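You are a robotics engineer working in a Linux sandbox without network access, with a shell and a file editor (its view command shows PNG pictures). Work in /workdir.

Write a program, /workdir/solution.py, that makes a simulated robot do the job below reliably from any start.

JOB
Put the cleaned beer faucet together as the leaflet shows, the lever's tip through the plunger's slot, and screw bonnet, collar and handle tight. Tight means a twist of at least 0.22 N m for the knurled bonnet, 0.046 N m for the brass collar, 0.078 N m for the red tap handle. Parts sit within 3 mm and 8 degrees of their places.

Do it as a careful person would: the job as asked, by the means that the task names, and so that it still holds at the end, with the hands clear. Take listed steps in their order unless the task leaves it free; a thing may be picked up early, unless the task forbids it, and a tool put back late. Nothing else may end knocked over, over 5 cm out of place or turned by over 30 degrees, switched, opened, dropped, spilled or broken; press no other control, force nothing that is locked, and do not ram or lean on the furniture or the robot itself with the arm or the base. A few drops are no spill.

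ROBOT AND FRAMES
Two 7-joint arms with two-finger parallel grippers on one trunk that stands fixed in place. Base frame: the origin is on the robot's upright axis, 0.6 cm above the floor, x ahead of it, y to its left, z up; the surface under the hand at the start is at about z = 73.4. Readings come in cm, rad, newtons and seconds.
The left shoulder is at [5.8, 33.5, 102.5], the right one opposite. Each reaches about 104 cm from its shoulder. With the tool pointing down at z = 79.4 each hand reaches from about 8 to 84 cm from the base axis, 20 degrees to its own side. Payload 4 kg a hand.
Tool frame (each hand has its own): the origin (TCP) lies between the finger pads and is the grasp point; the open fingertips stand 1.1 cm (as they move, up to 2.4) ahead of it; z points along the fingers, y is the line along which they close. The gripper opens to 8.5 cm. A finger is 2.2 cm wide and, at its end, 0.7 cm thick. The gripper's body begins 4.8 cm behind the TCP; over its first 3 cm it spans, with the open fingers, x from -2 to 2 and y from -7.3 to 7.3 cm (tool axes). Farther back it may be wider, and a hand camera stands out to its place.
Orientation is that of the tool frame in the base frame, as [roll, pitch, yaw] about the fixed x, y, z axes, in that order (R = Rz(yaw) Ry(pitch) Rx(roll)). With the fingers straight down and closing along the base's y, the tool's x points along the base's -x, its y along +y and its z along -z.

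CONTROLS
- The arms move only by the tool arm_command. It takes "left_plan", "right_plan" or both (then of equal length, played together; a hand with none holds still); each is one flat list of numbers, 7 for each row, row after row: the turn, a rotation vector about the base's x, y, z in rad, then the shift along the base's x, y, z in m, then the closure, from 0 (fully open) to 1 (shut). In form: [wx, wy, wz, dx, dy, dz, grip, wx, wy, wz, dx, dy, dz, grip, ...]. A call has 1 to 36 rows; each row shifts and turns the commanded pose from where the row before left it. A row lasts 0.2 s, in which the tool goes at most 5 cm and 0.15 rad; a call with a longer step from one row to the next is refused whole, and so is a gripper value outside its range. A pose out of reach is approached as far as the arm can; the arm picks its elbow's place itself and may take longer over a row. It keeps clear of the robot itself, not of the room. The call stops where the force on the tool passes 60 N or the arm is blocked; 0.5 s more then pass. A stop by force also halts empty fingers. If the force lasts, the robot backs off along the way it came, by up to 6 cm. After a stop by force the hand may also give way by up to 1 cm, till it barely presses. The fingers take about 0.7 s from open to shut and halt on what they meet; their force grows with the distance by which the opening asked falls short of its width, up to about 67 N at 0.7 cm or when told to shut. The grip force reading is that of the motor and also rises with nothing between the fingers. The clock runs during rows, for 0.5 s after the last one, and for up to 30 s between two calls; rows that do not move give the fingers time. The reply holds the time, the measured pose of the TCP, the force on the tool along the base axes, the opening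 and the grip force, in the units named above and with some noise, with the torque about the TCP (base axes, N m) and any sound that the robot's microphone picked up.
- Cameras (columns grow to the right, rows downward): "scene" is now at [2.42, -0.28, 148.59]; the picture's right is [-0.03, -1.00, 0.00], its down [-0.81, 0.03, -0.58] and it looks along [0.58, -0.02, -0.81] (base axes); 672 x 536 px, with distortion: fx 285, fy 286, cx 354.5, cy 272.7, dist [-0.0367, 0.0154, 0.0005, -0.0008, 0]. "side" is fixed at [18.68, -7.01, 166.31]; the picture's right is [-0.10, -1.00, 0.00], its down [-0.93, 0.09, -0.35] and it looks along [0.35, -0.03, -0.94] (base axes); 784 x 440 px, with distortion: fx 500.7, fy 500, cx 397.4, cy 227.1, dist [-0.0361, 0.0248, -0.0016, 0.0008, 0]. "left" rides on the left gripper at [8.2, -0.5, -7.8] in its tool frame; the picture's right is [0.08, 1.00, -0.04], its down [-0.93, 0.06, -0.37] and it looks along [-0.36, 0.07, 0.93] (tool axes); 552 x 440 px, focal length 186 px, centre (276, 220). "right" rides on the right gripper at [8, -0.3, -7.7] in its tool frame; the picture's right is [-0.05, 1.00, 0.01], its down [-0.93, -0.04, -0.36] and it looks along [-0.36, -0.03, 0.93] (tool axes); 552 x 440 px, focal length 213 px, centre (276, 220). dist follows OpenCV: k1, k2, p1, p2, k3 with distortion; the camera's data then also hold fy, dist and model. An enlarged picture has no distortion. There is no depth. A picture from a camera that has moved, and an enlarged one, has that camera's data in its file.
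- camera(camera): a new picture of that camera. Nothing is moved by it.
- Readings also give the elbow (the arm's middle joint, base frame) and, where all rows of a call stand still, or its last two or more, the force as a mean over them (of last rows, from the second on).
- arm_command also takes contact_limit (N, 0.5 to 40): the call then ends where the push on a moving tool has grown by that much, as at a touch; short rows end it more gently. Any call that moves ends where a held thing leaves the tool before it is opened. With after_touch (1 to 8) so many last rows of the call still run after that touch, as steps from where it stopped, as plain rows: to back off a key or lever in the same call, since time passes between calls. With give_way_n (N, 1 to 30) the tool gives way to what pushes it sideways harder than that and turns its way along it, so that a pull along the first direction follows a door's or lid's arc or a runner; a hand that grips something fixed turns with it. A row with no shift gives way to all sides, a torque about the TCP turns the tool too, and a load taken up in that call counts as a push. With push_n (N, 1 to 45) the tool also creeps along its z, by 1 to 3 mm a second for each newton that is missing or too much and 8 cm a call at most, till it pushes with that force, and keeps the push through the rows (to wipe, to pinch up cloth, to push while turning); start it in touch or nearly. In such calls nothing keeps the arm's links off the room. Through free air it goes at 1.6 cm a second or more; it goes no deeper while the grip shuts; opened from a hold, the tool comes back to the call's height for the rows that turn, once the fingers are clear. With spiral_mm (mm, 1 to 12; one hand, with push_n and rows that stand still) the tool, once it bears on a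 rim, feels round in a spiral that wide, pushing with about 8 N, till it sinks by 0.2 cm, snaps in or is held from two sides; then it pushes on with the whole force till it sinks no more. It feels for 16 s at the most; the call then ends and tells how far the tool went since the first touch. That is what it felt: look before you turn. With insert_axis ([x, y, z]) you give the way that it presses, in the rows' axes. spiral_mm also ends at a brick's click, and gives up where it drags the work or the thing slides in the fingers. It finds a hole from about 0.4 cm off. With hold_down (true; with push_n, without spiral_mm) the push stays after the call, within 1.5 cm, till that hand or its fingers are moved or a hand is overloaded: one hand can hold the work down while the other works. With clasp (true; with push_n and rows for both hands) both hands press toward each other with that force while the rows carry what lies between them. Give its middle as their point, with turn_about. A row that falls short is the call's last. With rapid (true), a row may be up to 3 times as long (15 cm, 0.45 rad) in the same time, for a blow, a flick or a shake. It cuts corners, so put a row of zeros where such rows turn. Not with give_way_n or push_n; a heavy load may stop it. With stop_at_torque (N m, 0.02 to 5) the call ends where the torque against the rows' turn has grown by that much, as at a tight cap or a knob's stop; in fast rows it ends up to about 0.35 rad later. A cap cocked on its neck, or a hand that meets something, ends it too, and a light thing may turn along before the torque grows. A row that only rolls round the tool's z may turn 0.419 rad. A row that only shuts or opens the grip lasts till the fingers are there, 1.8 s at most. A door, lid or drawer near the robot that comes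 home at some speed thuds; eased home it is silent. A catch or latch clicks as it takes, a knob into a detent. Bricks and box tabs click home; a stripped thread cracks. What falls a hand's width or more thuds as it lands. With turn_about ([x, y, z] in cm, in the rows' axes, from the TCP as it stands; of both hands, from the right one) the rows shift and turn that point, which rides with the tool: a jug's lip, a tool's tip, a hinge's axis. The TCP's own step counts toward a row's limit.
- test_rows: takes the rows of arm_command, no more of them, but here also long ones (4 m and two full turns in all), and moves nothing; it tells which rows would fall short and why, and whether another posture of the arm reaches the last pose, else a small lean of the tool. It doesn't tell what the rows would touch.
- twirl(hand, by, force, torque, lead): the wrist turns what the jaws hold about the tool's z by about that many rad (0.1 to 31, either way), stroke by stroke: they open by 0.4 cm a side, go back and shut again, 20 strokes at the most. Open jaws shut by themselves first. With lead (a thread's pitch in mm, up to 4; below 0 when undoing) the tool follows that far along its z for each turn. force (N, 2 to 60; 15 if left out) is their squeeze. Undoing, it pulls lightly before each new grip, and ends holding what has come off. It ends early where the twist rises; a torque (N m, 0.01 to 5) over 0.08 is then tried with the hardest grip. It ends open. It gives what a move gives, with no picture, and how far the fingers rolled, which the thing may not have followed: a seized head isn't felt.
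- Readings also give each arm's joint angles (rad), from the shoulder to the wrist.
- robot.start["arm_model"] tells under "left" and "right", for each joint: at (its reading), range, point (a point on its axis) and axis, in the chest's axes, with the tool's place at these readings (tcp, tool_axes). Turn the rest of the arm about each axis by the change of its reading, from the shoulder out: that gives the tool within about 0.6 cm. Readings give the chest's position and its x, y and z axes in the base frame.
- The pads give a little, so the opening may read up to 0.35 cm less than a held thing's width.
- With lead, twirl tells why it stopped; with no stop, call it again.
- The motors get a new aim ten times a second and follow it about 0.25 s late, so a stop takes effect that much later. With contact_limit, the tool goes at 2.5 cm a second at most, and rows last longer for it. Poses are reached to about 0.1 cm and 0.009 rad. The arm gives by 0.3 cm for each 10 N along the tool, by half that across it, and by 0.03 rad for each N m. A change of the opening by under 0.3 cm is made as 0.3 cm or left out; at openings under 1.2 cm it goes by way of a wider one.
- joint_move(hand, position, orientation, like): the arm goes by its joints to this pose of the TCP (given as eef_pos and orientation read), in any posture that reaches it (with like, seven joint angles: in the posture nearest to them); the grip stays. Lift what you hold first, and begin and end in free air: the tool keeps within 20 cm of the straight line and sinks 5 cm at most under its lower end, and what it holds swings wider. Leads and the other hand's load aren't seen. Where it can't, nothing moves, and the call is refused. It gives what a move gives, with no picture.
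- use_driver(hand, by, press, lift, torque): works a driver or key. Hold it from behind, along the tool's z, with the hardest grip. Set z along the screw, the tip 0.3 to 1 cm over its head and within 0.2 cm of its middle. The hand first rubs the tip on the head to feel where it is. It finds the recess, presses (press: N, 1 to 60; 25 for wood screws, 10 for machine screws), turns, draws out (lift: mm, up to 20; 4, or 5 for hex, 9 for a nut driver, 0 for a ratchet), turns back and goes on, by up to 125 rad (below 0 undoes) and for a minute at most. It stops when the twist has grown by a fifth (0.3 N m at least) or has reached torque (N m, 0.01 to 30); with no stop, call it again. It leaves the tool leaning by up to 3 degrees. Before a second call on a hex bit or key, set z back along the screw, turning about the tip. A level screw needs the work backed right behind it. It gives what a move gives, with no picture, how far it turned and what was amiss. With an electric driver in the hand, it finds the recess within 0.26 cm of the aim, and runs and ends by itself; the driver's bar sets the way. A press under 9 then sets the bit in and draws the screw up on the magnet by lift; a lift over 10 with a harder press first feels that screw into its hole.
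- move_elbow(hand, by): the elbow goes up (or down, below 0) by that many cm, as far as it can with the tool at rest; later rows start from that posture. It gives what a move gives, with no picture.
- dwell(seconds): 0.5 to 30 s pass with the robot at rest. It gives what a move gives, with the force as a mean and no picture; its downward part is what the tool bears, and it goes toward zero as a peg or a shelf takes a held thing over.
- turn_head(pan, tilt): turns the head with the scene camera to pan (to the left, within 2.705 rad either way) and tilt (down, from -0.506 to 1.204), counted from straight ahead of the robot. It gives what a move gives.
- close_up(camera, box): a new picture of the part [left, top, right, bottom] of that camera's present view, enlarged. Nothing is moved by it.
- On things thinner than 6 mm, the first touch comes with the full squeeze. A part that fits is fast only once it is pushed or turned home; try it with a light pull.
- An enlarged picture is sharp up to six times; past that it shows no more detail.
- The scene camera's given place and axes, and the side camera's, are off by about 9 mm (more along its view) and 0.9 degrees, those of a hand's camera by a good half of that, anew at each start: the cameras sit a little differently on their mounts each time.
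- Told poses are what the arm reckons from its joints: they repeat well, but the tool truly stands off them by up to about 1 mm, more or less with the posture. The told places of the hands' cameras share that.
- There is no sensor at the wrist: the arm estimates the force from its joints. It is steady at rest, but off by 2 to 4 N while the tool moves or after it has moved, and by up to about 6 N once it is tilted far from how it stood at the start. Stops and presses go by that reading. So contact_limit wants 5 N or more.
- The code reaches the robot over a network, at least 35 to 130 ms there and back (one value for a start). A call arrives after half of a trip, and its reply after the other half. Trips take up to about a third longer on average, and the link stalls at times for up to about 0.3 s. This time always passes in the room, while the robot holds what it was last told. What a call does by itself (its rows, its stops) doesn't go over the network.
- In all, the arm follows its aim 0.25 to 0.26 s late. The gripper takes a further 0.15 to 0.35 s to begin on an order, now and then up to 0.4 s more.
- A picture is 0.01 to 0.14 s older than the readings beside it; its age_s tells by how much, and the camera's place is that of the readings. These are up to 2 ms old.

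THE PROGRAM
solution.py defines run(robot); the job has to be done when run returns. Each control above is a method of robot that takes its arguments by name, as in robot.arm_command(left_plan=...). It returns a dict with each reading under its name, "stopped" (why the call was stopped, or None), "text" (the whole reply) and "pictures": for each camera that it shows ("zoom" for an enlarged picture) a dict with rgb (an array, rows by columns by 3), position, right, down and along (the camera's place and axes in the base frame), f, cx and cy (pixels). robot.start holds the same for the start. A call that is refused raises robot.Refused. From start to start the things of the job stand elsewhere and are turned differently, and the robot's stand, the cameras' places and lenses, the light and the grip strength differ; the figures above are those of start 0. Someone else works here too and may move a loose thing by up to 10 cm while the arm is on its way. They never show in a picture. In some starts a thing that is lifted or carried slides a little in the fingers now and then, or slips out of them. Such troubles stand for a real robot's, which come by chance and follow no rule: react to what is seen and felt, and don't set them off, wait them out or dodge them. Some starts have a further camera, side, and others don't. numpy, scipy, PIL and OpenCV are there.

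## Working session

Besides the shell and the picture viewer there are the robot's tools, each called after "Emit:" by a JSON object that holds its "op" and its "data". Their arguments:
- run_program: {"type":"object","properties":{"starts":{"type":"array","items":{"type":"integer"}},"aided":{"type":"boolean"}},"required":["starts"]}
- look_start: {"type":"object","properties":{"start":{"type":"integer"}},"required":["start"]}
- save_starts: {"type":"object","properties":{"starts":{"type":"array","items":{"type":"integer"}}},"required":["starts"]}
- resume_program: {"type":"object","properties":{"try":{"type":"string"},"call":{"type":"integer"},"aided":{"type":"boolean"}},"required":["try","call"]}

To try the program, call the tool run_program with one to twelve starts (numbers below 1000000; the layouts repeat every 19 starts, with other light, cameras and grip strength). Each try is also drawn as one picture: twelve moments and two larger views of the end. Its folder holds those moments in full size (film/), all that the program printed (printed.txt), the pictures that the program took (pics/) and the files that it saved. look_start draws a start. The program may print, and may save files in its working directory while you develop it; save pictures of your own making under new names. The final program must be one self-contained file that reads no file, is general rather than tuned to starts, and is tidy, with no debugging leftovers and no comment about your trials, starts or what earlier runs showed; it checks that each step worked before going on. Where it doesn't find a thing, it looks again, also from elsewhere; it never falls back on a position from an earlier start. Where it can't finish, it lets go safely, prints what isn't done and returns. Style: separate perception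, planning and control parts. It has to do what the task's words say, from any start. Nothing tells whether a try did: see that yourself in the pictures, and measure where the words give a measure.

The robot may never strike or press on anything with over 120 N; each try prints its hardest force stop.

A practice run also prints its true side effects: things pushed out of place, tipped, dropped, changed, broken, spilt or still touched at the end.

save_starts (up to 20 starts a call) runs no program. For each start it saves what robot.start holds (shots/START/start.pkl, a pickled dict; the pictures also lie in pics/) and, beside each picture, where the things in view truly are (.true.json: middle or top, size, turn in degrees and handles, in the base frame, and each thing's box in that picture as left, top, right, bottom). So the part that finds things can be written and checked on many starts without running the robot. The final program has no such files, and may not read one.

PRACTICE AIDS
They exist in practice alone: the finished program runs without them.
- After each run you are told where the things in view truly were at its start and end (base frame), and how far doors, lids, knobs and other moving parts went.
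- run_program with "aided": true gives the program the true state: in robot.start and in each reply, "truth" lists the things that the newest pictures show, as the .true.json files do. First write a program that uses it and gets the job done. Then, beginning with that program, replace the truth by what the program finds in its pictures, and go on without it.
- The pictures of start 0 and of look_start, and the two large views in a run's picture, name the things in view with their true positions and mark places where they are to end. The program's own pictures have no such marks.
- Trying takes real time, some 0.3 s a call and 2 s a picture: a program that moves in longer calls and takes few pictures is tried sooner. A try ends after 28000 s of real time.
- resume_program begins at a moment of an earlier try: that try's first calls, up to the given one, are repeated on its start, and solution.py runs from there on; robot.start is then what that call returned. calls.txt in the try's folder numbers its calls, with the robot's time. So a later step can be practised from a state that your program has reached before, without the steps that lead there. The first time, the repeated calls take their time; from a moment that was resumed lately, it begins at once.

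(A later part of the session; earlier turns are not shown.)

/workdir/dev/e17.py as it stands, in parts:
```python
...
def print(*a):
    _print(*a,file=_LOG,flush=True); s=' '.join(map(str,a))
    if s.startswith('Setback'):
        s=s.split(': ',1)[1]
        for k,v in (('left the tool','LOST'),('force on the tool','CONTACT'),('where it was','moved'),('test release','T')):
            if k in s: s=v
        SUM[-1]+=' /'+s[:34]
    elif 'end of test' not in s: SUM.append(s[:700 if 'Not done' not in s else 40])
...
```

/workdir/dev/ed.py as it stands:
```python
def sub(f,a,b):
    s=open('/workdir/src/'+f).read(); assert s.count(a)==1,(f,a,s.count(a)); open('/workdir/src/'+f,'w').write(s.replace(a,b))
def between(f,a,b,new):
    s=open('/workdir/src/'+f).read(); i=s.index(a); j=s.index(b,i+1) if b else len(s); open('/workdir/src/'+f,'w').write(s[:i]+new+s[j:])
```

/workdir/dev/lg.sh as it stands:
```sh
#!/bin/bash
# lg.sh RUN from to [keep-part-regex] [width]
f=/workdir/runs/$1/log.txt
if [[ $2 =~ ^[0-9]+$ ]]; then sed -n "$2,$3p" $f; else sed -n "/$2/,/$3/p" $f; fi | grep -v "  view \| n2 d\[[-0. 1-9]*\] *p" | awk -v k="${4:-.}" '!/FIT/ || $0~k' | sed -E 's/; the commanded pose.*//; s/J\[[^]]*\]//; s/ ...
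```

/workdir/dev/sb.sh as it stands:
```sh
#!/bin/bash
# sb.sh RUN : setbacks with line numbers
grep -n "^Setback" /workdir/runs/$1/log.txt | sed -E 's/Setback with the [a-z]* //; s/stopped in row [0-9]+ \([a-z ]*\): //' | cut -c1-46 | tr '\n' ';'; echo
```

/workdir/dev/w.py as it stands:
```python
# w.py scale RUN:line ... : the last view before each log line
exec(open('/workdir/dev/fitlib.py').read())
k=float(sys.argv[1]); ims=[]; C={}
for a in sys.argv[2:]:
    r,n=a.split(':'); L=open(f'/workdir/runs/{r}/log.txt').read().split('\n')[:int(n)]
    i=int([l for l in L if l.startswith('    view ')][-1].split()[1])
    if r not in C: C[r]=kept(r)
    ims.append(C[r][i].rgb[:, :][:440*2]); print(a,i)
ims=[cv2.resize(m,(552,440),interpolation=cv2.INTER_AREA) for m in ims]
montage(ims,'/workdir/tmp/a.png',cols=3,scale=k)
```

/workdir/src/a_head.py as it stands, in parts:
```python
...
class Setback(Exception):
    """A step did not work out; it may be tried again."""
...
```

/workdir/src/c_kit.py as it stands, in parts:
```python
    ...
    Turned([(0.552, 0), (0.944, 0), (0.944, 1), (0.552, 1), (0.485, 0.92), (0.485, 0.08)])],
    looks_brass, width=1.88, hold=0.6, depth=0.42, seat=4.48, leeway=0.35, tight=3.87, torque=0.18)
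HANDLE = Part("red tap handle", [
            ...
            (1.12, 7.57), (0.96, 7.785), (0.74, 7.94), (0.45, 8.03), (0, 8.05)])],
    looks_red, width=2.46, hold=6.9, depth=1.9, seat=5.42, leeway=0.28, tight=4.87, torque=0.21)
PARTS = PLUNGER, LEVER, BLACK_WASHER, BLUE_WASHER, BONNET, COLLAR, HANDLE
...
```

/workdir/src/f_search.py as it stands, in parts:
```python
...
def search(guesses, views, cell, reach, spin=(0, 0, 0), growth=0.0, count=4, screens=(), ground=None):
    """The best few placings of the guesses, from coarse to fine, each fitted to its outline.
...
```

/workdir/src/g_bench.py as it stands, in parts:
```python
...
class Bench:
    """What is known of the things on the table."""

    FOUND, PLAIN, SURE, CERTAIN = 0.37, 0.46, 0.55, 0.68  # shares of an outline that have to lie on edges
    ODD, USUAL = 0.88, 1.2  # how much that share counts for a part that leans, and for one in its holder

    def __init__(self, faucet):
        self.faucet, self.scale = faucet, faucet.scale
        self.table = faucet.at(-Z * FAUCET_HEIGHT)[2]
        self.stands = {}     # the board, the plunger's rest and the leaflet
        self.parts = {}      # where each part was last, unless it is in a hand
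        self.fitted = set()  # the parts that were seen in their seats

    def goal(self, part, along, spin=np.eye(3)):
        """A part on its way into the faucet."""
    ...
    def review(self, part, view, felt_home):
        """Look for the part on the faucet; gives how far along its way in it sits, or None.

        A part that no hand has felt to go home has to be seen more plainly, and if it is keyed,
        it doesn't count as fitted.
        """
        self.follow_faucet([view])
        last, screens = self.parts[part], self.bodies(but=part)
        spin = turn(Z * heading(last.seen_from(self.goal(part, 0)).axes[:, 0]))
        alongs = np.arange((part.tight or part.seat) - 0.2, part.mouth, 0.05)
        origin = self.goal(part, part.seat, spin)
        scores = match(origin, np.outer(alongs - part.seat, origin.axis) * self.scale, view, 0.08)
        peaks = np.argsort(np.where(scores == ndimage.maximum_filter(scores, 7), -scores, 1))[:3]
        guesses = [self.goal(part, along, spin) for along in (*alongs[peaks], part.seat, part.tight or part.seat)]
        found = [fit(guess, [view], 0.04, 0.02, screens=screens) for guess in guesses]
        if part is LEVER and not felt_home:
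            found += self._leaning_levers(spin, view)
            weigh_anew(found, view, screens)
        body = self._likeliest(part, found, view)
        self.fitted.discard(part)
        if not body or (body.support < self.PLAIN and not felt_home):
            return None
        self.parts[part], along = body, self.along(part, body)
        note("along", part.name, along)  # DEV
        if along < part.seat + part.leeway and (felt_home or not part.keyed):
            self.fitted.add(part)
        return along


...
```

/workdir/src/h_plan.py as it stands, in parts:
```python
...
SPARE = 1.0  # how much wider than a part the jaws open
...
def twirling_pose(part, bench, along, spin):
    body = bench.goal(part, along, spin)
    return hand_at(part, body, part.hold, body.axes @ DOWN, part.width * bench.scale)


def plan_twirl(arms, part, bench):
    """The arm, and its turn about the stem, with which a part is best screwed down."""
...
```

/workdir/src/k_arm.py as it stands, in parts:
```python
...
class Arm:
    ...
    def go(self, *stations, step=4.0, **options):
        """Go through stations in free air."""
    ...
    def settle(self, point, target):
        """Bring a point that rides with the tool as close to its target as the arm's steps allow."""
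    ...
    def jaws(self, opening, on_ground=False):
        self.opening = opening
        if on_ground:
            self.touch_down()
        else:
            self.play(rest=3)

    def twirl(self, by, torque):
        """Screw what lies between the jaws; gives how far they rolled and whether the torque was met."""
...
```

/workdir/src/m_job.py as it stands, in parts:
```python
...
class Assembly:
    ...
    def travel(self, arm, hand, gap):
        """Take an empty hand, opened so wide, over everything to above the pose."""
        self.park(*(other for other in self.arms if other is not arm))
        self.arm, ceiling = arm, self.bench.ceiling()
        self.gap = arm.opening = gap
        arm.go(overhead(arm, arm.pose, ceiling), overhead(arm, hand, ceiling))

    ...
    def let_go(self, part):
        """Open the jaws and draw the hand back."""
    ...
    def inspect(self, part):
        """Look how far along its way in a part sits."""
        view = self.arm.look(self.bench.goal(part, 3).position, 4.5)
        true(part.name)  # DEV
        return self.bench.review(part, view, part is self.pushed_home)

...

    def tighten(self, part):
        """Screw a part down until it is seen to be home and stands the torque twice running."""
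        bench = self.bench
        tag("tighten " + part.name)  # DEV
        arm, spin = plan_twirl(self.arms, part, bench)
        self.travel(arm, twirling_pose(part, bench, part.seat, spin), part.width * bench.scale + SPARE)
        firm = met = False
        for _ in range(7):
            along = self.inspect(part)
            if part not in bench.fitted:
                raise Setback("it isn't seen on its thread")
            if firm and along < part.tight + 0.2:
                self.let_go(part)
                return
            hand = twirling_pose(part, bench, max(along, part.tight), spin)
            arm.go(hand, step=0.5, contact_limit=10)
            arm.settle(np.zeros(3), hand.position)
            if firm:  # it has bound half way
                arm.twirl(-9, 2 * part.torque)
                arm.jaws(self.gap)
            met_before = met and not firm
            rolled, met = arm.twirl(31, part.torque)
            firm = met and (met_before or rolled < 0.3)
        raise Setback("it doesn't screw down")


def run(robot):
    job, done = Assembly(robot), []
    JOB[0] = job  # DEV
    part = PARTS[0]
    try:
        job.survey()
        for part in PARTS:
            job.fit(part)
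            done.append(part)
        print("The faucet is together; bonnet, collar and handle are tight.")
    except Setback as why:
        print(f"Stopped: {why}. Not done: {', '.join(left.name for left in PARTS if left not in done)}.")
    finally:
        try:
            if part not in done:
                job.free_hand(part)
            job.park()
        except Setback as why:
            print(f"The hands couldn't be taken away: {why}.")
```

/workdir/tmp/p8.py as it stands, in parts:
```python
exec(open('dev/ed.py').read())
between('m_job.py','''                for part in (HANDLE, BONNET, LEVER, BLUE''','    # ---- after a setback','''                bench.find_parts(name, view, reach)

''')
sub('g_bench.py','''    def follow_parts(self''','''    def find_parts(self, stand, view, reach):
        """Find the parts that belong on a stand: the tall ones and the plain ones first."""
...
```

Emit:
{"op": "run_program", "data": {"starts": [103,104,114,115,116,117], "aided": true}}

```text
start 103: the program ran to its end; ended at 856 s after 257 calls; force stops 0; side effects: none; picture: runs/031_start103/film.png
truly, at the start (base frame, cm): valve plunger middle [77.9, -14.0, 76.3], turned -100.0 degrees; ball lever middle [61.5, 29.1, 78.2], turned -60.0 degrees; black ball washer middle [54.6, 27.4, 75.9], turned -101.0 degrees; blue friction washer middle [54.0, 33.3, 75.8], turned 127.0 degrees; knurled bonnet middle [52.9, 40.3, 75.8], turned -177.0 degrees; brass collar middle [60.2, 34.9, 75.1], turned 128.0 degrees; red tap handle middle [57.5, 38.3, 78.9], turned 166.0 degrees; drying board middle [56.8, 33.6, 75.2], turned -81.0 degrees; faucet leaflet middle [82.1, 20.4, 88.0], turned -84.0 degrees
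truly, at the end (base frame, cm): valve plunger middle [66.1, 9.8, 81.9], turned -85.0 degrees; ball lever middle [66.0, 11.4, 84.8], turned -89.0 degrees; black ball washer middle [66.0, 11.3, 84.7], turned -91.0 degrees; blue friction washer middle [66.0, 11.4, 85.1], turned 147.0 degrees; knurled bonnet middle [66.0, 11.4, 84.5], turned -110.0 degrees; brass collar middle [66.0, 11.4, 86.6], turned -169.0 degrees; red tap handle middle [66.0, 11.4, 91.3], turned -133.0 degrees; white spacer middle [56.0, -50.9, 75.5], turned -135.0 degrees; rubber bumper middle [60.5, -52.5, 74.7], turned -84.0 degrees; white spacer middle [57.9, -35.7, 75.5], turned -51.0 degrees; rubber bumper middle [68.5, -51.7, 74.7], turned -84.0 degrees; drying board middle [56.8, 33.6, 75.2], turned -81.0 degrees; red player middle [62.3, -78.7, 74.8], turned -84.0 degrees; red player middle [70.2, -77.9, 74.8], turned -84.0 degrees
The faucet is together; bonnet, collar and handle are tight.

start 104: the program ran to its end; ended at 879 s after 277 calls; force stops 0; side effects: none; picture: runs/031_start104/film.png
truly, at the start (base frame, cm): valve plunger middle [53.3, -16.4, 77.0], turned -44.0 degrees; ball lever middle [57.3, 15.0, 78.9], turned -124.0 degrees; black ball washer middle [52.4, 18.2, 76.6], turned -123.0 degrees; blue friction washer middle [55.6, 23.2, 76.5], turned -128.0 degrees; knurled bonnet middle [57.7, 26.3, 76.5], turned 64.0 degrees; brass collar middle [58.5, 20.8, 75.8], turned 124.0 degrees; red tap handle middle [62.8, 22.6, 79.6], turned -134.0 degrees; plunger rest middle [52.6, -15.7, 75.7], turned -44.0 degrees; drying board middle [58.1, 21.5, 75.9], turned -124.0 degrees; white spacer middle [43.5, -45.6, 76.2], turned -84.0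 degrees
truly, at the end (base frame, cm): valve plunger middle [61.9, -5.5, 82.6], turned -98.0 degrees; ball lever middle [62.1, -3.9, 85.6], turned -107.0 degrees; black ball washer middle [62.1, -3.8, 85.5], turned -167.0 degrees; blue friction washer middle [62.1, -4.0, 85.9], turned -97.0 degrees; knurled bonnet middle [62.1, -3.8, 85.3], turned -170.0 degrees; brass collar middle [62.1, -3.9, 87.4], turned -149.0 degrees; red tap handle middle [62.1, -3.9, 92.2], turned 56.0 degrees; white spacer middle [42.6, -57.7, 76.2], turned -98.0 degrees; rubber bumper middle [41.7, -64.6, 75.3], turned -98.0 degrees; white spacer middle [43.5, -45.6, 76.2], turned -84.0 degrees; rubber bumper middle [49.6, -65.7, 75.3], turned -98.0 degrees; black rod grip middle [59.5, -67.1, 78.1], turned -98.0 degrees; scrap tray middle [63.5, -56.9, 75.7], turned -140.0 degrees; red player middle [37.1, -90.5, 75.5], turned -98.0 degrees; red player middle [45.1, -91.6, 75.5], turned -98.0 degrees
Setback with the red tap handle: it isn't seen on its thread.
Setback with the red tap handle: it isn't seen on its thread.
The faucet is together; bonnet, collar and handle are tight.

start 114: the program ran to its end; ended at 715 s after 222 calls; force stops 0; side effects: none; picture: runs/031_start114/film.png
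truly, at the start (base frame, cm): valve plunger middle [59.7, -33.6, 75.8], turned -103.0 degrees; ball lever middle [54.0, 7.2, 77.5], turned -69.0 degrees; black ball washer middle [48.8, 5.1, 75.4], turned -57.0 degrees; blue friction washer middle [46.8, 10.1, 75.3], turned -64.0 degrees; knurled bonnet middle [46.1, 14.1, 75.3], turned -115.0 degrees; brass collar middle [50.4, 13.4, 74.6], turned 43.0 degrees; red tap handle middle [49.7, 18.8, 78.2], turned 97.0 degrees; plunger rest middle [59.9, -32.7, 74.5], turned -103.0 degrees; drying board middle [49.4, 11.2, 74.7], turned -69.0 degrees; white spacer middle [48.6, -56.9, 75.2], turned -56.0 degrees; faucet leaflet middle [82.7, -1.8, 87.2], turned -78.0 degrees
truly, at the end (base frame, cm): valve plunger middle [57.1, -14.4, 81.0], turned -89.0 degrees; ball lever middle [57.1, -12.9, 83.8], turned -94.0 degrees; black ball washer middle [57.1, -12.8, 83.7], turned -79.0 degrees; blue friction washer middle [57.1, -12.8, 84.1], turned -88.0 degrees; knurled bonnet middle [57.1, -12.9, 83.5], turned 86.0 degrees; brass collar middle [57.1, -12.9, 85.5], turned 107.0 degrees; red tap handle middle [57.1, -12.9, 90.0], turned 162.0 degrees; white spacer middle [48.6, -56.9, 75.2], turned -56.0 degrees; white spacer middle [48.2, -67.5, 75.2], turned -89.0 degrees; rubber bumper middle [46.1, -76.1, 74.3], turned -89.0 degrees; scrap tray middle [58.8, -63.7, 74.7], turned -56.0 degrees; rubber bumper middle [54.1, -75.9, 74.3], turned -89.0 degrees; black rod grip middle [64.1, -75.8, 76.9], turned -89.0 degrees; plunger rest middle [59.9, -32.7, 74.5], turned -102.0 degrees
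The faucet is together; bonnet, collar and handle are tight.

start 115: the program ran to its end; ended at 719 s after 231 calls; force stops 0; side effects: none; picture: runs/031_start115/film.png
truly, at the start (base frame, cm): valve plunger middle [72.3, -19.2, 75.6], turned -75.0 degrees; ball lever middle [55.2, 12.3, 77.3], turned -50.0 degrees; black ball washer middle [51.2, 9.0, 75.2], turned 130.0 degrees; blue friction washer middle [47.8, 12.9, 75.1], turned 140.0 degrees; knurled bonnet middle [43.7, 14.9, 75.1], turned 48.0 degrees; brass collar middle [50.6, 17.1, 74.5], turned 21.0 degrees; red tap handle middle [47.2, 20.5, 77.9], turned -162.0 degrees; drying board middle [49.8, 14.6, 74.6], turned -50.0 degrees; plunger rest middle [72.1, -18.3, 74.4], turned -75.0 degrees
truly, at the end (base frame, cm): valve plunger middle [63.7, -5.2, 80.7], turned -80.0 degrees; ball lever middle [63.4, -3.7, 83.3], turned -80.0 degrees; black ball washer middle [63.4, -3.7, 83.2], turned -171.0 degrees; blue friction washer middle [63.5, -3.8, 83.6], turned 114.0 degrees; knurled bonnet middle [63.4, -3.8, 83.1], turned 162.0 degrees; brass collar middle [63.4, -3.7, 84.9], turned -138.0 degrees; red tap handle middle [63.4, -3.7, 89.3], turned 54.0 degrees; white spacer middle [57.0, -58.5, 75.0], turned -20.0 degrees; white spacer middle [64.0, -51.7, 75.0], turned -121.0 degrees; rubber bumper middle [62.4, -67.9, 74.2], turned -80.0 degrees; rubber bumper middle [70.3, -66.5, 74.2], turned -80.0 degrees
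The faucet is together; bonnet, collar and handle are tight.

start 116: the program ran to its end; ended at 4270 s after 558 calls; force stops 0; side effects: none; picture: runs/031_start116/film.png
truly, at the start (base frame, cm): valve plunger middle [61.0, -28.7, 76.2], turned -56.0 degrees; ball lever middle [50.7, 13.4, 78.0], turned -95.0 degrees; black ball washer middle [45.1, 13.8, 75.8], turned -106.0 degrees; blue friction washer middle [45.6, 19.2, 75.7], turned 88.0 degrees; knurled bonnet middle [45.2, 23.9, 75.7], turned -85.0 degrees; brass collar middle [51.0, 20.9, 75.1], turned 56.0 degrees; red tap handle middle [50.4, 26.6, 78.6], turned -62.0 degrees; plunger rest middle [60.5, -27.9, 74.9], turned -56.0 degrees; faucet leaflet middle [83.0, 3.1, 88.0], turned -91.0 degrees; drying board middle [48.4, 19.1, 75.1], turned -95.0 degrees; white spacer middle [45.8, -47.0, 75.7], turned -89.0 degrees
truly, at the end (base frame, cm): valve plunger middle [58.5, -5.6, 81.5], turned -97.0 degrees; ball lever middle [58.7, -4.0, 84.2], turned -96.0 degrees; black ball washer middle [58.7, -4.0, 84.2], turned -106.0 degrees; blue friction washer middle [58.6, -4.0, 84.6], turned 91.0 degrees; knurled bonnet middle [58.6, -4.0, 84.0], turned 159.0 degrees; brass collar middle [51.0, 21.0, 75.1], turned 56.0 degrees; red tap handle middle [50.4, 26.6, 78.6], turned -62.0 degrees; white spacer middle [41.6, -60.1, 75.7], turned -65.0 degrees; rubber bumper middle [38.4, -64.9, 74.6], turned -98.0 degrees; white spacer middle [45.8, -47.0, 75.7], turned -89.0 degrees; rubber bumper middle [46.3, -65.9, 74.6], turned -98.0 degrees; black rod grip middle [56.2, -67.3, 77.6], turned -98.0 degrees; scrap tray middle [54.5, -55.8, 75.1], turned -71.0 degrees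; red player middle [41.8, -91.8, 74.8], turned -98.0 degrees; plunger rest middle [60.5, -27.9, 74.9], turned -56.0 degrees
Setback with the black ball washer: it isn't seen to sit right.
Setback with the knurled bonnet: it doesn't screw down.
Setback with the knurled bonnet: it doesn't screw down.
Setback with the knurled bonnet: it doesn't screw down.
Setback with the knurled bonnet: it doesn't screw down.
Setback with the knurled bonnet: it doesn't screw down.
Setback with the knurled bonnet: it doesn't screw down.
Setback with the knurled bonnet: it doesn't screw down.
Setback with the knurled bonnet: it doesn't screw down.
Setback with the knurled bonnet: it doesn't screw down.
Setback with the knurled bonnet: it doesn't screw down.
Stopped: the knurled bonnet didn't go on in 10 tries. Not done: knurled bonnet, brass collar, red tap handle.

start 117: the program ran to its end; ended at 880 s after 307 calls; force stops 0; side effects: none; picture: runs/031_start117/film.png
truly, at the start (base frame, cm): valve plunger middle [61.1, -45.7, 75.9], turned -107.0 degrees; ball lever middle [58.6, -14.3, 77.7], turned -136.0 degrees; black ball washer middle [54.5, -10.2, 75.5], turned -150.0 degrees; blue friction washer middle [58.7, -6.5, 75.4], turned -129.0 degrees; knurled bonnet middle [63.8, -2.9, 75.4], turned -160.0 degrees; brass collar middle [62.5, -8.4, 74.8], turned 60.0 degrees; red tap handle middle [66.6, -6.6, 78.4], turned 49.0 degrees; drying board middle [60.6, -8.4, 74.8], turned -136.0 degrees; plunger rest middle [61.4, -44.7, 74.6], turned -107.0 degrees
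truly, at the end (base frame, cm): valve plunger middle [58.6, -28.2, 81.3], turned -102.0 degrees; ball lever middle [59.0, -26.7, 84.1], turned -105.0 degrees; black ball washer middle [59.0, -26.8, 84.0], turned 159.0 degrees; blue friction washer middle [58.9, -26.7, 84.4], turned 164.0 degrees; knurled bonnet middle [59.0, -26.7, 83.8], turned -83.0 degrees; brass collar middle [59.0, -26.7, 85.8], turned -33.0 degrees; red tap handle middle [59.0, -26.7, 90.4], turned 78.0 degrees; white spacer middle [35.3, -69.1, 75.1], turned -83.0 degrees; white spacer middle [36.3, -81.5, 75.1], turned -143.0 degrees; scrap tray middle [57.6, -73.5, 74.9], turned -95.0 degrees; plunger rest middle [61.4, -44.7, 74.6], turned -107.0 degrees; rubber bumper middle [34.1, -85.8, 74.3], turned -102.0 degrees; rubber bumper middle [41.9, -87.5, 74.3], turned -102.0 degrees; black rod grip middle [51.7, -89.6, 77.0], turned -102.0 degrees
Setback with the red tap handle: it isn't seen on its thread.
Setback with the red tap handle: it isn't seen to sit right.
Setback with the red tap handle: it isn't seen to sit right.
Setback with the red tap handle: it isn't seen to sit right.
The faucet is together; bonnet, collar and handle are tight.
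```

```bash
cd /workdir; dev/sb.sh 031_start116 | cut -c1-200; grep -n "^## " runs/031_start116/log.txt | head -20 | tail -12 | cut -c1-34 | tr '\n' ';'; echo; n=$(grep -n "## insert knurled" runs/031_start116/log.txt | head -1 | cut -d: -f1); dev/lg.sh 031_start116 $((n+10)) $((n+85)) "bonnet" 330 | sed -E 's/lean\[[^]]*\] yaw[-0-9.]+ //; s/.force.: 15, //'
```

```text
220:ball washer: it isn't seen to sit right.;449:bonnet: it doesn't screw down.;533:bonnet: it doesn't screw down.;611:bonnet: it doesn't screw down.;692:bonnet: it doesn't screw down.;772:bonnet: it 
126:## insert ball lever cpu 53;178:## pick black ball washer cpu ;195:## insert black ball washer cp;221:## recover black ball washer c;233:## pick black ball washer cpu ;248:## insert black ball washer cp;274:## pick blue friction washer c;298:## insert blue friction washer;328:## pick knurled bonnet cpu 86;355:## insert knurled bonnet cpu 9;385:## tighten knurled bonnet cpu ;450:## recover knurled bonnet cpu ;
 FIT bonnet [58.68 -3.86 89.35] z [0.00 0.00 1.] sup0.00 ERR[-0.01 0.05 0.07]
 [359.6] r n2 d[0.1 -0.27 -1.71] cl12 p[58.8 -4.09 90.43] f[0.9 0.9 0.9] w3.03 g31.2 
 [368.0] r n19 d[-0.05 0.03 -4.75] cl8 p[58.62 -4.03 86.14] f[-3.8 -1.2 6.8] w2.99 g29.6 stopped in row 19 (right hand): CONTACT
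 at [-0.02 -0.04 0.25]
 at [-0.02 -0.04 0.25]
 [369.5] r n3 d[0. 0. 0.] p[58.63 -4.02 86.15] f[0.1 0.4 0.] w4.01 g0.1 
 [370.9] r n4 d[0.05 0.01 4.21] p[58.65 -4.03 90.36] f[-0.7 1.3 0.5] w4.01 g0.2 
 TRUE bonnet ([58.6, -4.0, 84.4], -177.0, 0, [83.3, 85.5])
 FIT bonnet [58.61 -4.12 83.16] z [-0.00 0.00 1.] sup0.69 0.69 0.86 ERR[0.01 -0.12 -0.12]
 FIT bonnet [58.61 -4.16 82.98] z [-0.00 -0.01 1.] sup0.53 0.53 0.86 ERR[0.01 -0.18 -0.3]
 along bonnet 1.90
## tighten bonnet cpu 97
 [372.4] r n3 d[-0.05 -0.12 0.41] p[58.65 -4.14 90.72] f[-0.4 1.2 1.3] w4.01 g0.1 
 TRUE bonnet ([58.6, -4.0, 84.4], -177.0, 0, [83.3, 85.5])
 FIT bonnet [58.63 -4.10 83.18] z [-0. 0.00 1.] sup0.69 0.69 0.86 ERR[0.03 -0.1 -0.1]
 FIT bonnet [58.62 -4.16 82.95] z [-0.00 -0.01 1.] sup0.51 0.51 0.87 ERR[0.02 -0.18 -0.32]
 along bonnet 1.94
 [375.6] r n11 d[0.02 0.01 -4.89] cl10 p[58.62 -4.09 85.82] f[-1.3 2.5 0.6] w4.01 g0.1 
 [440.8] r {'by': 31, 'torque': 0.45, 'lead': 1.5} p[58.61 -4.07 85.58] f[0.4 1.4 1.] w4.49 g0.2 fingers rolled: 16.93 | strokes: 6
 TRUE bonnet ([58.6, -4.0, 84.1], -67.0, 0, [82.9, 85.2])
 FIT bonnet [58.65 -4.07 82.85] z [-0.00 0.00 1.] sup0.74 0.74 0.82 ERR[0.04 -0.07 -0.12]
 FIT bonnet [58.66 -4.06 82.75] z [0.00 0.00 1.] sup0.57 0.57 0.83 ERR[0.07 -0.06 -0.22]
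 along bonnet 1.45
 [448.4] r n33 d[0.05 -0. -0.04] cl10 p[58.62 -4.06 85.57] f[-1. 1.8 0.2] w4.49 g0.0 
 [464.7] r {'by': 31, 'torque': 0.45, 'lead': 1.5} p[58.63 -4.07 85.49] f[1.2 1.5 1.1] w4.49 g0.1 fingers rolled: 2.05 | strokes: 3 | stopped: the twist at the wrist rose to the torque asked for
 TRUE bonnet ([58.6, -4.0, 84.0], 163.0, 0, [82.9, 85.1])
 FIT bonnet [58.60 -4.07 82.88] z [0.00 0. 1.] sup0.85 0.85 0.79 ERR[0.01 -0.08 0.]
 FIT bonnet [58.60 -4.07 82.88] z [0.00 0. 1.] sup0.85 0.85 0.79 ERR[0.01 -0.08 0.]
 along bonnet 1.35
 [467.7] r n10 d[-0.03 -0. 0.07] cl10 p[58.63 -4.01 85.59] f[-1.1 -0.5 0.1] w4.49 g0.0 
 [480.6] r {'by': 31, 'torque': 0.45, 'lead': 1.5} p[58.62 -4.13 85.59] f[0.8 0.9 0.8] w4.49 g0.0 fingers rolled: 0.01 | strokes: 2 | stopped: the twist at the wrist rose to the torque asked for
 TRUE bonnet ([58.6, -4.0, 84.0], 160.0, 0, [82.9, 85.1])
 FIT bonnet [58.61 -4.06 82.99] z [0.00 0.02 1.] sup0.72 0.72 0.8 ERR[0.01 -0.04 0.12]
 FIT bonnet [58.61 -4.11 82.80] z [0. 0.00 1.] sup0.64 0.64 0.8 ERR[0.01 -0.11 -0.08]
 along bonnet 1.65
 [482.0] r n2 d[-0. 0.01 0.09] cl10 p[58.63 -4.1 85.73] f[1.3 1.8 0.8] w4.49 g0.0 
 [538.3] r {'by': -9, 'torque': 0.9, 'lead': -1.5} p[58.62 -4.06 85.84] f[0.4 1.4 1.1] w4.49 g0.1 fingers rolled: -9.00 | strokes: 5
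 [539.9] r n3 d[0. 0. 0.] p[58.62 -4.06 85.85] f[0.5 1.4 1.1] w3.94 g0.0 
 [585.6] r {'by': 31, 'torque': 0.45, 'lead': 1.5} p[58.52 -4.06 85.68] f[0.4 0.6 0.4] w4.52 g0.1 fingers rolled: 8.72 | strokes: 5 | stopped: the twist at the wrist rose to the torque asked for
 TRUE bonnet ([58.6, -4.0, 84.0], 163.0, 0, [82.9, 85.1])
 FIT bonnet [58.55 -4.08 82.80] z [0.00 0.00 1.] sup0.80 0.8 0.91 ERR[-0.04 -0.09 -0.08]
 FIT bonnet [58.55 -4.08 82.80] z [0.00 0.00 1.] sup0.80 0.8 0.91 ERR[-0.04 -0.09 -0.08]
 along bonnet 1.36
 [589.8] r n16 d[0.02 -0.04 -0.19] cl10 p[58.51 -4.07 85.47] f[-1.2 -0.3 -1.4] w4.52 g0.0 
 [601.5] r {'by': 31, 'torque': 0.45, 'lead': 1.5} p[58.62 -4.05 85.51] f[0.4 -0.3 -0.2] w4.49 g0.1 fingers rolled: 0.01 | strokes: 2 | stopped: the twist at the wrist rose to the torque asked for
 TRUE bonnet ([58.6, -4.0, 84.0], 159.0, 0, [82.9, 85.1])
 FIT bonnet [58.59 -4.09 82.95] z [0.00 0.02 1.] sup0.85 0.85 0.81 ERR[-0.01 -0.07 0.07]
 FIT bonnet [58.59 -4.13 82.80] z [0.00 0.00 1.] sup0.67 0.67 0.8 ERR[-0.01 -0.13 -0.08]
 along bonnet 1.65
 [602.8] r n2 d[-0.02 -0.1 0.12] cl10 p[58.61 -4.17 85.67] f[0.5 -0.4 -0.9] w4.49 g0.1 
 [659.5] r {'by': -9, 'torque': 0.9, 'lead': -1.5} p[58.61 -4.08 85.95] f[1. 0.1 0.3] w4.49 g0.2 fingers rolled: -9.00 | strokes: 5
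 [661.0] r n3 d[0. 0. 0.] p[58.61 -4.08 85.96] f[1. 0.1 0.3] w3.94 g0.1 
 [707.5] r {'by': 31, 'torque': 0.45, 'lead': 1.5} p[58.58 -4.11 85.83] f[1.6 0.4 0.9] w4.39 g0.0 fingers rolled: 8.72 | strokes: 5 | stopped: the twist at the wrist rose to the torque asked for
```

```bash
cd /workdir && for r in 031_start104 031_start117; do dev/sb.sh $r; n=$(grep -n "## tighten red" runs/$r/log.txt | head -1 | cut -d: -f1); sed -n "$((n-8)),\$p" runs/$r/log.txt | awk '/FIT red/{c++; if(c>1)next} /view/{c=0} {print}' | grep -E "FIT red|FIT faucet|along|Setback|'by'|^##|TRUE" | sed -E 's/ +/ /g; s/ x \[[^]]*\]//; s/lean\[[^]]*\]//; s/J\[[^]]*\]//; s/(\.[0-9][0-9])[0-9]+/\1/g; s/red tap //; s/.force.: 15, //; s/f\[[^]]*\]//; s/faucet (\[[^]]*\]) z \[[^]]*\] s[0-9.]+/faucet \1/; s/, .lead.: 1.5//; s/stopped: the twist at the wrist//' | cut -c1-135 | head -42; done
```

```text
484:tap handle: it isn't seen on its thread.;548:tap handle: it isn't seen on its thread.;
 TRUE handle ([62.1, -3.9, 93.0], -111.0, 0, [88.7, 97.2])
 FIT faucet [62.07 -3.81 82.66] sup0.63 
 FIT handle [62.07 -3.82 88.46 ] z [ 0.00 -0.00 1. ] s1.06 sup0.75 0.75 0.69 [1.58 0.67 0.5 ] ERR[-0. 0.05 -0.24]
 along handle 5.42
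## tighten handle cpu 100
 TRUE handle ([62.1, -3.9, 93.0], -111.0, 0, [88.7, 97.2])
 FIT faucet [62.07 -3.89 82.66] sup0.50 
 FIT handle [62.14 -3.90 88.84] z [ 0.00 -0.00 1. ] s1.06 sup0.83 0.83 0.7 [1.31 0.63 0.45] ERR[ 0.06 -0.01 0.15]
 along handle 5.77
Setback with the handle: it isn't seen on its thread.
## recover handle cpu 100
 TRUE handle ([62.1, -3.9, 93.0], -111.0, 0, [88.7, 97.2])
 FIT faucet [62.07 -3.87 82.64] sup0.54 
 FIT handle [62.14 -3.88 88.76] z [ 0.00 -0.00 1. ] s1.06 sup0.78 0.78 0.7 [1.35 0.65 0.46] ERR[ 0.07 -0.01 0.07]
 along handle 5.72
## pick handle cpu 101
 FIT handle [62.16 -3.92 88.76] z [ 0.00 -0.00 1. ] s1.06 sup0.67 0.67 0.79 [1.53 0.7 0.51] ERR[ 0.08 -0.04 0.07]
 FIT handle [62.16 -3.91 88.76] z [ 0.00 -0.00 1. ] s1.06 sup0.65 0.65 0.76 [1.55 0.69 0.51] ERR[ 0.08 -0.03 0.07]
 TRUE handle ([62.1, -3.9, 93.0], -111.0, 0, [88.7, 97.2])
## insert handle cpu 101
 TRUE handle ([62.0, -3.8, 94.2], -114.0, 1, [89.9, 98.5])
 FIT handle [62.02 -3.82 89.89] z [0.00 0.00 1. ] s1.06 sup0.00 ERR[ 0.04 -0.01 -0. ]
 FIT faucet [62.14 -3.92 82.60] sup0.52 
 TRUE handle ([62.1, -3.9, 93.0], -114.0, 0, [88.7, 97.2])
 FIT faucet [62.14 -3.90 82.60] sup0.64 
 FIT handle [62.14 -3.93 88.68] z [0.00 0.00 1. ] s1.06 sup0.83 0.83 0.75 [1.36 0.65 0.47] ERR[ 0.06 -0.02 -0.02]
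 along handle 5.67
## tighten handle cpu 102
 TRUE handle ([62.1, -3.9, 93.0], -114.0, 0, [88.7, 97.2])
 FIT faucet [62.15 -3.88 82.60] sup0.62 
 FIT handle [62.15 -3.89 88.72] z [0.00 0.00 1. ] s1.06 sup0.82 0.82 0.75 [1.34 0.64 0.46] ERR[0.06 0.01 0.03]
 along handle 5.72
Setback with the handle: it isn't seen on its thread.
## recover handle cpu 103
 TRUE handle ([62.1, -3.9, 93.0], -114.0, 0, [88.7, 97.2])
 FIT faucet [62.16 -3.91 82.63] sup0.63 
 FIT handle [62.15 -3.93 88.70] z [ 0.00 -0.00 1. ] s1.06 sup0.82 0.82 0.73 [1.33 0.64 0.46] ERR[ 0.06 -0.04 0. ]
 along handle 5.67
## tighten handle cpu 103
 TRUE handle ([62.1, -3.9, 93.0], -114.0, 0, [88.7, 97.2])
 FIT faucet [62.18 -3.88 82.62] sup0.62 
 FIT handle [62.18 -3.9 88.69] z [0.00 0. 1. ] s1.06 sup0.81 0.81 0.74 [1.34 0.64 0.46] ERR[ 0.09 0. -0. ]
450:tap handle: it isn't seen on its thread.;502:tap handle: it isn't seen to sit right.;555:tap handle: it isn't seen to sit right.;606:tap handle: it isn't seen to sit right.;
 TRUE handle ([59.0, -26.7, 91.1], 38.0, 0, [87.0, 95.2])
 FIT faucet [ 58.87 -26.55 81.23] sup0.78 
 FIT handle [ 58.90 -26.57 87.03] z [ 0.00 -0.00 1. ] s1.02 sup0.85 0.85 0.66 [1.01 0.52 0.37] ERR[-0.09 0.1 0.05]
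 along handle 5.67
## tighten handle cpu 103
 TRUE handle ([59.0, -26.7, 91.1], 38.0, 0, [87.0, 95.2])
 FIT faucet [ 58.91 -26.55 81.22] sup0.78 
 FIT handle [ 58.95 -26.55 87.11] z [ 0.00 -0.00 1. ] s1.02 sup0.86 0.86 0.65 [1. 0.51 0.38] ERR[-0.05 0.12 0.13]
 along handle 5.76
Setback with the handle: it isn't seen on its thread.
## recover handle cpu 103
 TRUE handle ([59.0, -26.7, 91.1], 38.0, 0, [87.0, 95.2])
 FIT faucet [ 58.88 -26.54 81.19] sup0.73 
 FIT handle [ 58.91 -26.54 87.08] z [ 0.00 -0.00 1. ] s1.02 sup0.86 0.86 0.65 [0.91 0.46 0.34] ERR[-0.07 0.14 0.1 ]
 along handle 5.76
## pick handle cpu 103
 FIT handle [ 58.87 -26.62 86.89] z [-0.00 -0.00 1. ] s1.02 sup0.74 0.74 0.7 [1.1 0.53 0.42] ERR[-0.14 0.05 -0.09]
 FIT handle [ 58.87 -26.64 86.89] z [-0.00 -0.00 1. ] s1.02 sup0.75 0.75 0.72 [1.1 0.52 0.42] ERR[-0.14 0.03 -0.09]
 TRUE handle ([59.0, -26.7, 91.1], 38.0, 0, [87.0, 95.2])
## insert handle cpu 104
 TRUE handle ([59.0, -26.6, 93.6], 67.0, 0, [89.5, 97.7])
 FIT handle [ 58.93 -26.51 89.42 ] z [-0.00 -0.00 1. ] s1.02 sup0.00 ERR[-0.08 0.07 -0.07]
 FIT faucet [ 58.89 -26.58 81.24] sup0.62 
 TRUE handle ([59.0, -26.7, 91.1], 67.0, 0, [87.0, 95.2])
 FIT faucet [ 58.9 -26.57 81.21] sup0.80 
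 FIT handle [ 58.93 -26.57 87.10] z [ 0.00 -0.00 1. ] s1.02 sup0.86 0.86 0.63 [1.01 0.5 0.37] ERR[-0.06 0.1 0.12]
 along handle 5.76
Setback with the handle: it isn't seen to sit right.
## recover handle cpu 105
 TRUE handle ([59.0, -26.7, 91.1], 67.0, 0, [87.0, 95.2])
 FIT faucet [ 58.87 -26.56 81.20] sup0.71 
 FIT handle [ 58.91 -26.58 87.05] z [ 0.00 -0.00 1. ] s1.02 sup0.83 0.83 0.65 [0.9 0.47 0.34] ERR[-0.08 0.1 0.07]
 along handle 5.72
## pick handle cpu 105
 FIT handle [ 58.91 -26.61 86.91] z [ 0.01 -0.00 1. ] s1.02 sup0.65 0.65 0.6 [0.89 0.48 0.4 ] ERR[-0.05 0.08 -0.07]
 FIT handle [ 58.89 -26.61 86.91] z [ 0.01 -0.00 1. ] s1.02 sup0.70 0.7 0.58 [0.87 0.46 0.38] ERR[-0.06 0.07 -0.07]
 TRUE handle ([59.0, -26.7, 91.1], 67.0, 0, [87.0, 95.2])
## insert handle cpu 106
 TRUE handle ([58.9, -26.7, 93.6], 7.0, 1, [89.5, 97.7])
 FIT handle [ 58.89 -26.58 89.45] z [-0.00 -0.00 1. ] s1.02 sup0.00 ERR[-0.02 0.11 -0.03]
 FIT faucet [ 58.90 -26.56 81.22] sup0.64 
 TRUE handle ([59.0, -26.7, 91.1], 7.0, 0, [87.0, 95.2])
```

```bash
cd /workdir && cat > dev/t14.py <<'E'
import sys,re,glob,collections,numpy as np
A=collections.defaultdict(list)
for pat in sys.argv[1:]:
  for f in sorted(glob.glob(f'/workdir/runs/{pat}*/log.txt')):
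    tag='';n=0; feet={}; s=1; last={}
    for l in open(f):
        if l.startswith('## '): tag=l[3:].rsplit(' cpu',1)[0]; n=0; at=None; tw=False
        if 'FIT faucet' in l: s=float(re.search(r' s([\d.]+) sup',l)[1])
        if l.startswith('    at '): at=float(l.strip().rstrip(']').split()[-1])
        if "'by'" in l: tw='torque' in l.split('|')[-1] or 'N m' in l
        if 'TRUE' in l and tag.startswith('tighten') and '[' in l:
            feet.setdefault(tag,[]).append(float(re.findall(r'\[([\d.]+), [\d.]+\]',l)[-1]))
        if l.startswith('    along'):
            a=float(l.split()[-1]); name=tag.split()[-2][:4]+tag.split()[-1][:4]
            if tag.startswith('insert'): A[name,'seen'].append(a); A[name,'felt'].append(at)
            elif tag.startswith('tighten') and tw and n<4: A[name,'tight'].append(a)
            n+=1
    for t,v in feet.items(): A[t.split()[-2][:4]+t.split()[-1][:4],'travel'].append((v[0]-v[-1])/s)
for k in sorted(A): print(k,len(A[k]),np.percentile(A[k],[0,5,25,50,75,95,100]).round(2))
E
python3 dev/t14.py 021 026 027 028 029 030 031; grep -h "spiral_mm" runs/03[01]*/log.txt runs/026*/log.txt | sed -E 's/.* g[0-9.]+ +//; s/the (left|right) //' | sed -E 's/[0-9]+\.[0-9]+/N/g' | sort | uniq -c | cut -c1-260
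```

```text
      1 tool went since the first touch: [-N, -N, N] | stopped in row 3 (right hand): it sank and bears again, or is held from two sides; the commanded pose is now the measured one
      2 tool went since the first touch: [-N, N, -N]
      2 tool went since the first touch: [-N, N, -N] | stopped in row 3 (left hand): it sank and bears again, or is held from two sides; the commanded pose is now the measured one
      1 tool went since the first touch: [-N, N, N] | stopped in row 3 (left hand): it sank and bears again, or is held from two sides; the commanded pose is now the measured one
      1 tool went since the first touch: [N, N, N] | stopped in row 3 (left hand): it sank and bears again, or is held from two sides; the commanded pose is now the measured oneTraceback (most recent call last):
  File "/workdir/dev/t14.py", line 14, in <module>
    a=float(l.split()[-1]); name=tag.split()[-2][:4]+tag.split()[-1][:4]
ValueError: could not convert string to float: 'None'
```

```bash
cd /workdir && sed -i "s/if l.startswith('    along'):/if l.startswith('    along') and 'None' not in l:/; s/A\[name,'felt'\].append(at)/A[name,'felt'].append(at or 0)/" dev/t14.py; python3 dev/t14.py 026 027 028 029 030 031
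```

```text
('ballleve', 'felt') 23 [-0.21 -0.11 -0.06 -0.04  0.02  0.15  0.19]
('ballleve', 'seen') 23 [-0.66 -0.61 -0.51 -0.51 -0.51 -0.46 -0.26]
('ballwash', 'felt') 17 [-0.11 -0.06 -0.04 -0.    0.04  0.07  0.08]
('ballwash', 'seen') 17 [2.24 2.32 2.39 2.39 2.39 2.4  2.41]
('brascoll', 'felt') 15 [-0.19 -0.13  0.04  0.12  0.17  0.2   0.23]
('brascoll', 'seen') 15 [4.36 4.37 4.47 4.5  4.59 4.68 4.72]
('brascoll', 'tight') 29 [3.77 3.77 3.83 3.86 3.88 3.92 3.97]
('brascoll', 'travel') 15 [0.52 0.53 0.6  0.69 0.75 0.86 0.86]
('fricwash', 'felt') 17 [-0.12 -0.12 -0.06 -0.01  0.    0.05  0.05]
('fricwash', 'seen') 17 [2.69 2.73 2.87 2.89 2.9  3.01 3.09]
('knurbonn', 'felt') 16 [-0.18 -0.14 -0.07 -0.01  0.01  0.2   0.25]
('knurbonn', 'seen') 16 [1.59 1.63 1.68 1.7  1.71 1.87 1.9 ]
('knurbonn', 'tight') 58 [1.25 1.29 1.34 1.36 1.65 1.67 1.67]
('knurbonn', 'travel') 16 [0.31 0.32 0.37 0.39 0.4  0.44 0.48]
('taphand', 'felt') 19 [-0.26 -0.19  0.06  0.17  0.2   0.25  0.27]
('taphand', 'seen') 19 [5.22 5.27 5.42 5.48 5.65 5.77 5.77]
('taphand', 'tight') 29 [4.72 4.73 4.78 4.86 4.87 4.96 4.98]
('taphand', 'travel') 15 [0.52 0.55 0.6  0.69 0.75 0.77 0.77]
('valvplun', 'felt') 23 [-0.04 -0.04 -0.01  0.01  0.04  0.11  0.12]
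('valvplun', 'seen') 23 [-1.68 -1.67 -1.63 -1.62 -1.58 -1.58 -1.54]
```

```bash
cd /workdir && grep -c "'by': -9" runs/*/log.txt | grep -v ":0"; python3 - <<'E'
exec(open('/workdir/dev/ed.py').read())
between('m_job.py','    def tighten','def run(robot)','''    def tighten(self, part):
        """Screw a part down until it stands the torque twice running.

        One that seems to have bound before it is home is undone and screwed down once more.
        """
        bench = self.bench
        tag("tighten " + part.name)  # DEV
        arm, spin = plan_twirl(self.arms, part, bench)
        self.travel(arm, twirling_pose(part, bench, part.seat, spin), part.width * bench.scale + SPARE)
        firm = met = trusted = False
        for _ in range(8):
            along = self.inspect(part)
            if part not in bench.fitted:
                raise Setback("it isn't seen on its thread")
            trusted |= met and along < part.tight + 0.2
            if firm and trusted:
                self.let_go(part)
                return
            hand = twirling_pose(part, bench, max(along, part.tight), spin)
            arm.go(hand, step=0.5, contact_limit=10)
            arm.settle(np.zeros(3), hand.position)
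            if firm:
                arm.twirl(-9, 2 * part.torque)
                arm.jaws(self.gap)
                met, trusted = False, True
            met_before = met
            rolled, met = arm.twirl(31, part.torque)
            firm = met and (met_before or rolled < 0.3)
        raise Setback("it doesn't screw down")


''')
sub('g_bench.py','if along < part.seat + part.leeway and (felt_home or not part.keyed):','if along < part.seat + part.leeway + self.BLUR and (felt_home or not part.keyed):')
sub('g_bench.py','''for a part that leans, and for one in its holder
''','''for a part that leans, and for one in its holder
    BLUR = 0.15             # how far off a depth that is judged from one picture may be
''')
sub('c_kit.py','seat=5.42, leeway=0.28','seat=5.5, leeway=0.27')
sub('c_kit.py','seat=4.48, leeway=0.35','seat=4.52, leeway=0.35')
E
dev/lg.sh 031_start116 195 234 "black|held same|stem" 150| sed -E 's/lean\[[^]]*\] yaw[-0-9.]+ //'; python3 dev/w.py 0.7 031_start116:219 031_start116:230 031_start116:272
```

```text
runs/031_start116/log.txt:29
## insert black  cpu 65
 [210.2] l n25 d[9.77 -17.21 12.4] p[54.66 -3.3 92.13] f[-0.4 -1.3 -0.5] w1.84 g25.2 
 [211.4] l n3 d[3.96 -0.54 -1.] p[58.61 -3.75 91.09] f[0.9 -1.7 0.1] w1.84 g25.1 
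 FIT held same [-0.01 -0.00 1.92] z [-0.00 -0.01 -1.] sup0.65 
 TRUE black  ([58.6, -3.9, 89.8], -109.0, 0, [89.5, 90.0])
 FIT black  [58.64 -3.74 89.16] z [-0.00 0.00 1.] sup0.00 ERR[0.04 0.16 -0.39]
 FIT stem [58.57 -3.78 83.02] z [0.00 -0.01 1.] sup0.50 
 FIT stem [58.57 -3.78 83.02] z [0.00 -0.01 1.] sup0.50 
 [214.0] l n2 d[-0.04 -0.01 -1.78] cl12 p[58.58 -3.87 89.3] f[0.5 -0.7 -1.3] w1.84 g25.1 
 [217.4] l n14 d[-0.03 0.05 -3.3] cl8 p[58.63 -3.76 86.04] f[-0.1 -0.9 -0.4] w1.84 g25.3 
 at [-0.04 0.09 -0.01]
 at [-0.04 0.09 -0.01]
 [218.9] l n3 d[0. 0. 0.] p[58.62 -3.76 86.04] f[-0.1 -0.8 -0.4] w2.86 g0.0 
 [220.3] l n4 d[0.02 0.04 4.18] p[58.64 -3.71 90.16] f[0.3 -0.5 -0.8] w2.86 g0.1 
 TRUE black  ([58.7, -4.0, 84.2], -109.0, 0, [83.9, 84.4])
 FIT black  [58.59 -3.81 83.38] z [0. -0. 1.] sup0.20 0.2 0.95 ERR[-0.11 0.18 -0.56]
 FIT black  [58.58 -3.81 84.28] z [-0. 0. 1.] sup0.17 0.17 0.74 ERR[-0.11 0.18 0.33]
Setback with the black : it isn't seen to sit right.
## recover black  cpu 66
 [221.8] l n3 d[0. 0. 0.] p[58.63 -3.71 90.15] f[0.3 -0.5 -0.8] w2.86 g0.1 
 [223.2] l n4 d[0.01 0.05 4.11] p[58.6 -3.68 94.31] f[-0.5 -0.5 -1.1] w2.86 g0.0 
 [223.9] l n1 d[0.03 0.02 -0.04] p[58.6 -3.67 94.27] f[-0.4 -0.5 -1.1] w2.86 g0.2 
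 [228.1] l n18 d[-18.6 61.68 5.69] p[40.11 58.11 99.88] f[1.4 -1.8 -0.8] w2.86 g0.1 
 [232.0] r n17 d[18.59 54.18 -9.21] p[58.45 -3.72 90.82] f[0.1 0.1 0.4] w4.01 g0.1 
 TRUE black  ([58.7, -4.0, 84.2], -109.0, 0, [83.9, 84.4])
 FIT black  [58.68 -3.81 84.43] z [0.00 -0. 1.] sup0.58 0.58 0.67 ERR[-0.01 0.19 0.49]
 FIT black  [58.66 -3.79 83.78] z [0.00 0.00 1.] sup0.30 0.3 0.72 ERR[-0.03 0.2 -0.17]
 along black  3.19
## pick black  cpu 66
 plan black  seats 1.22 right [0. 0.00 0. -1.44] proper_holds 1.87
031_start116:219 41
031_start116:230 42
031_start116:272 48
```

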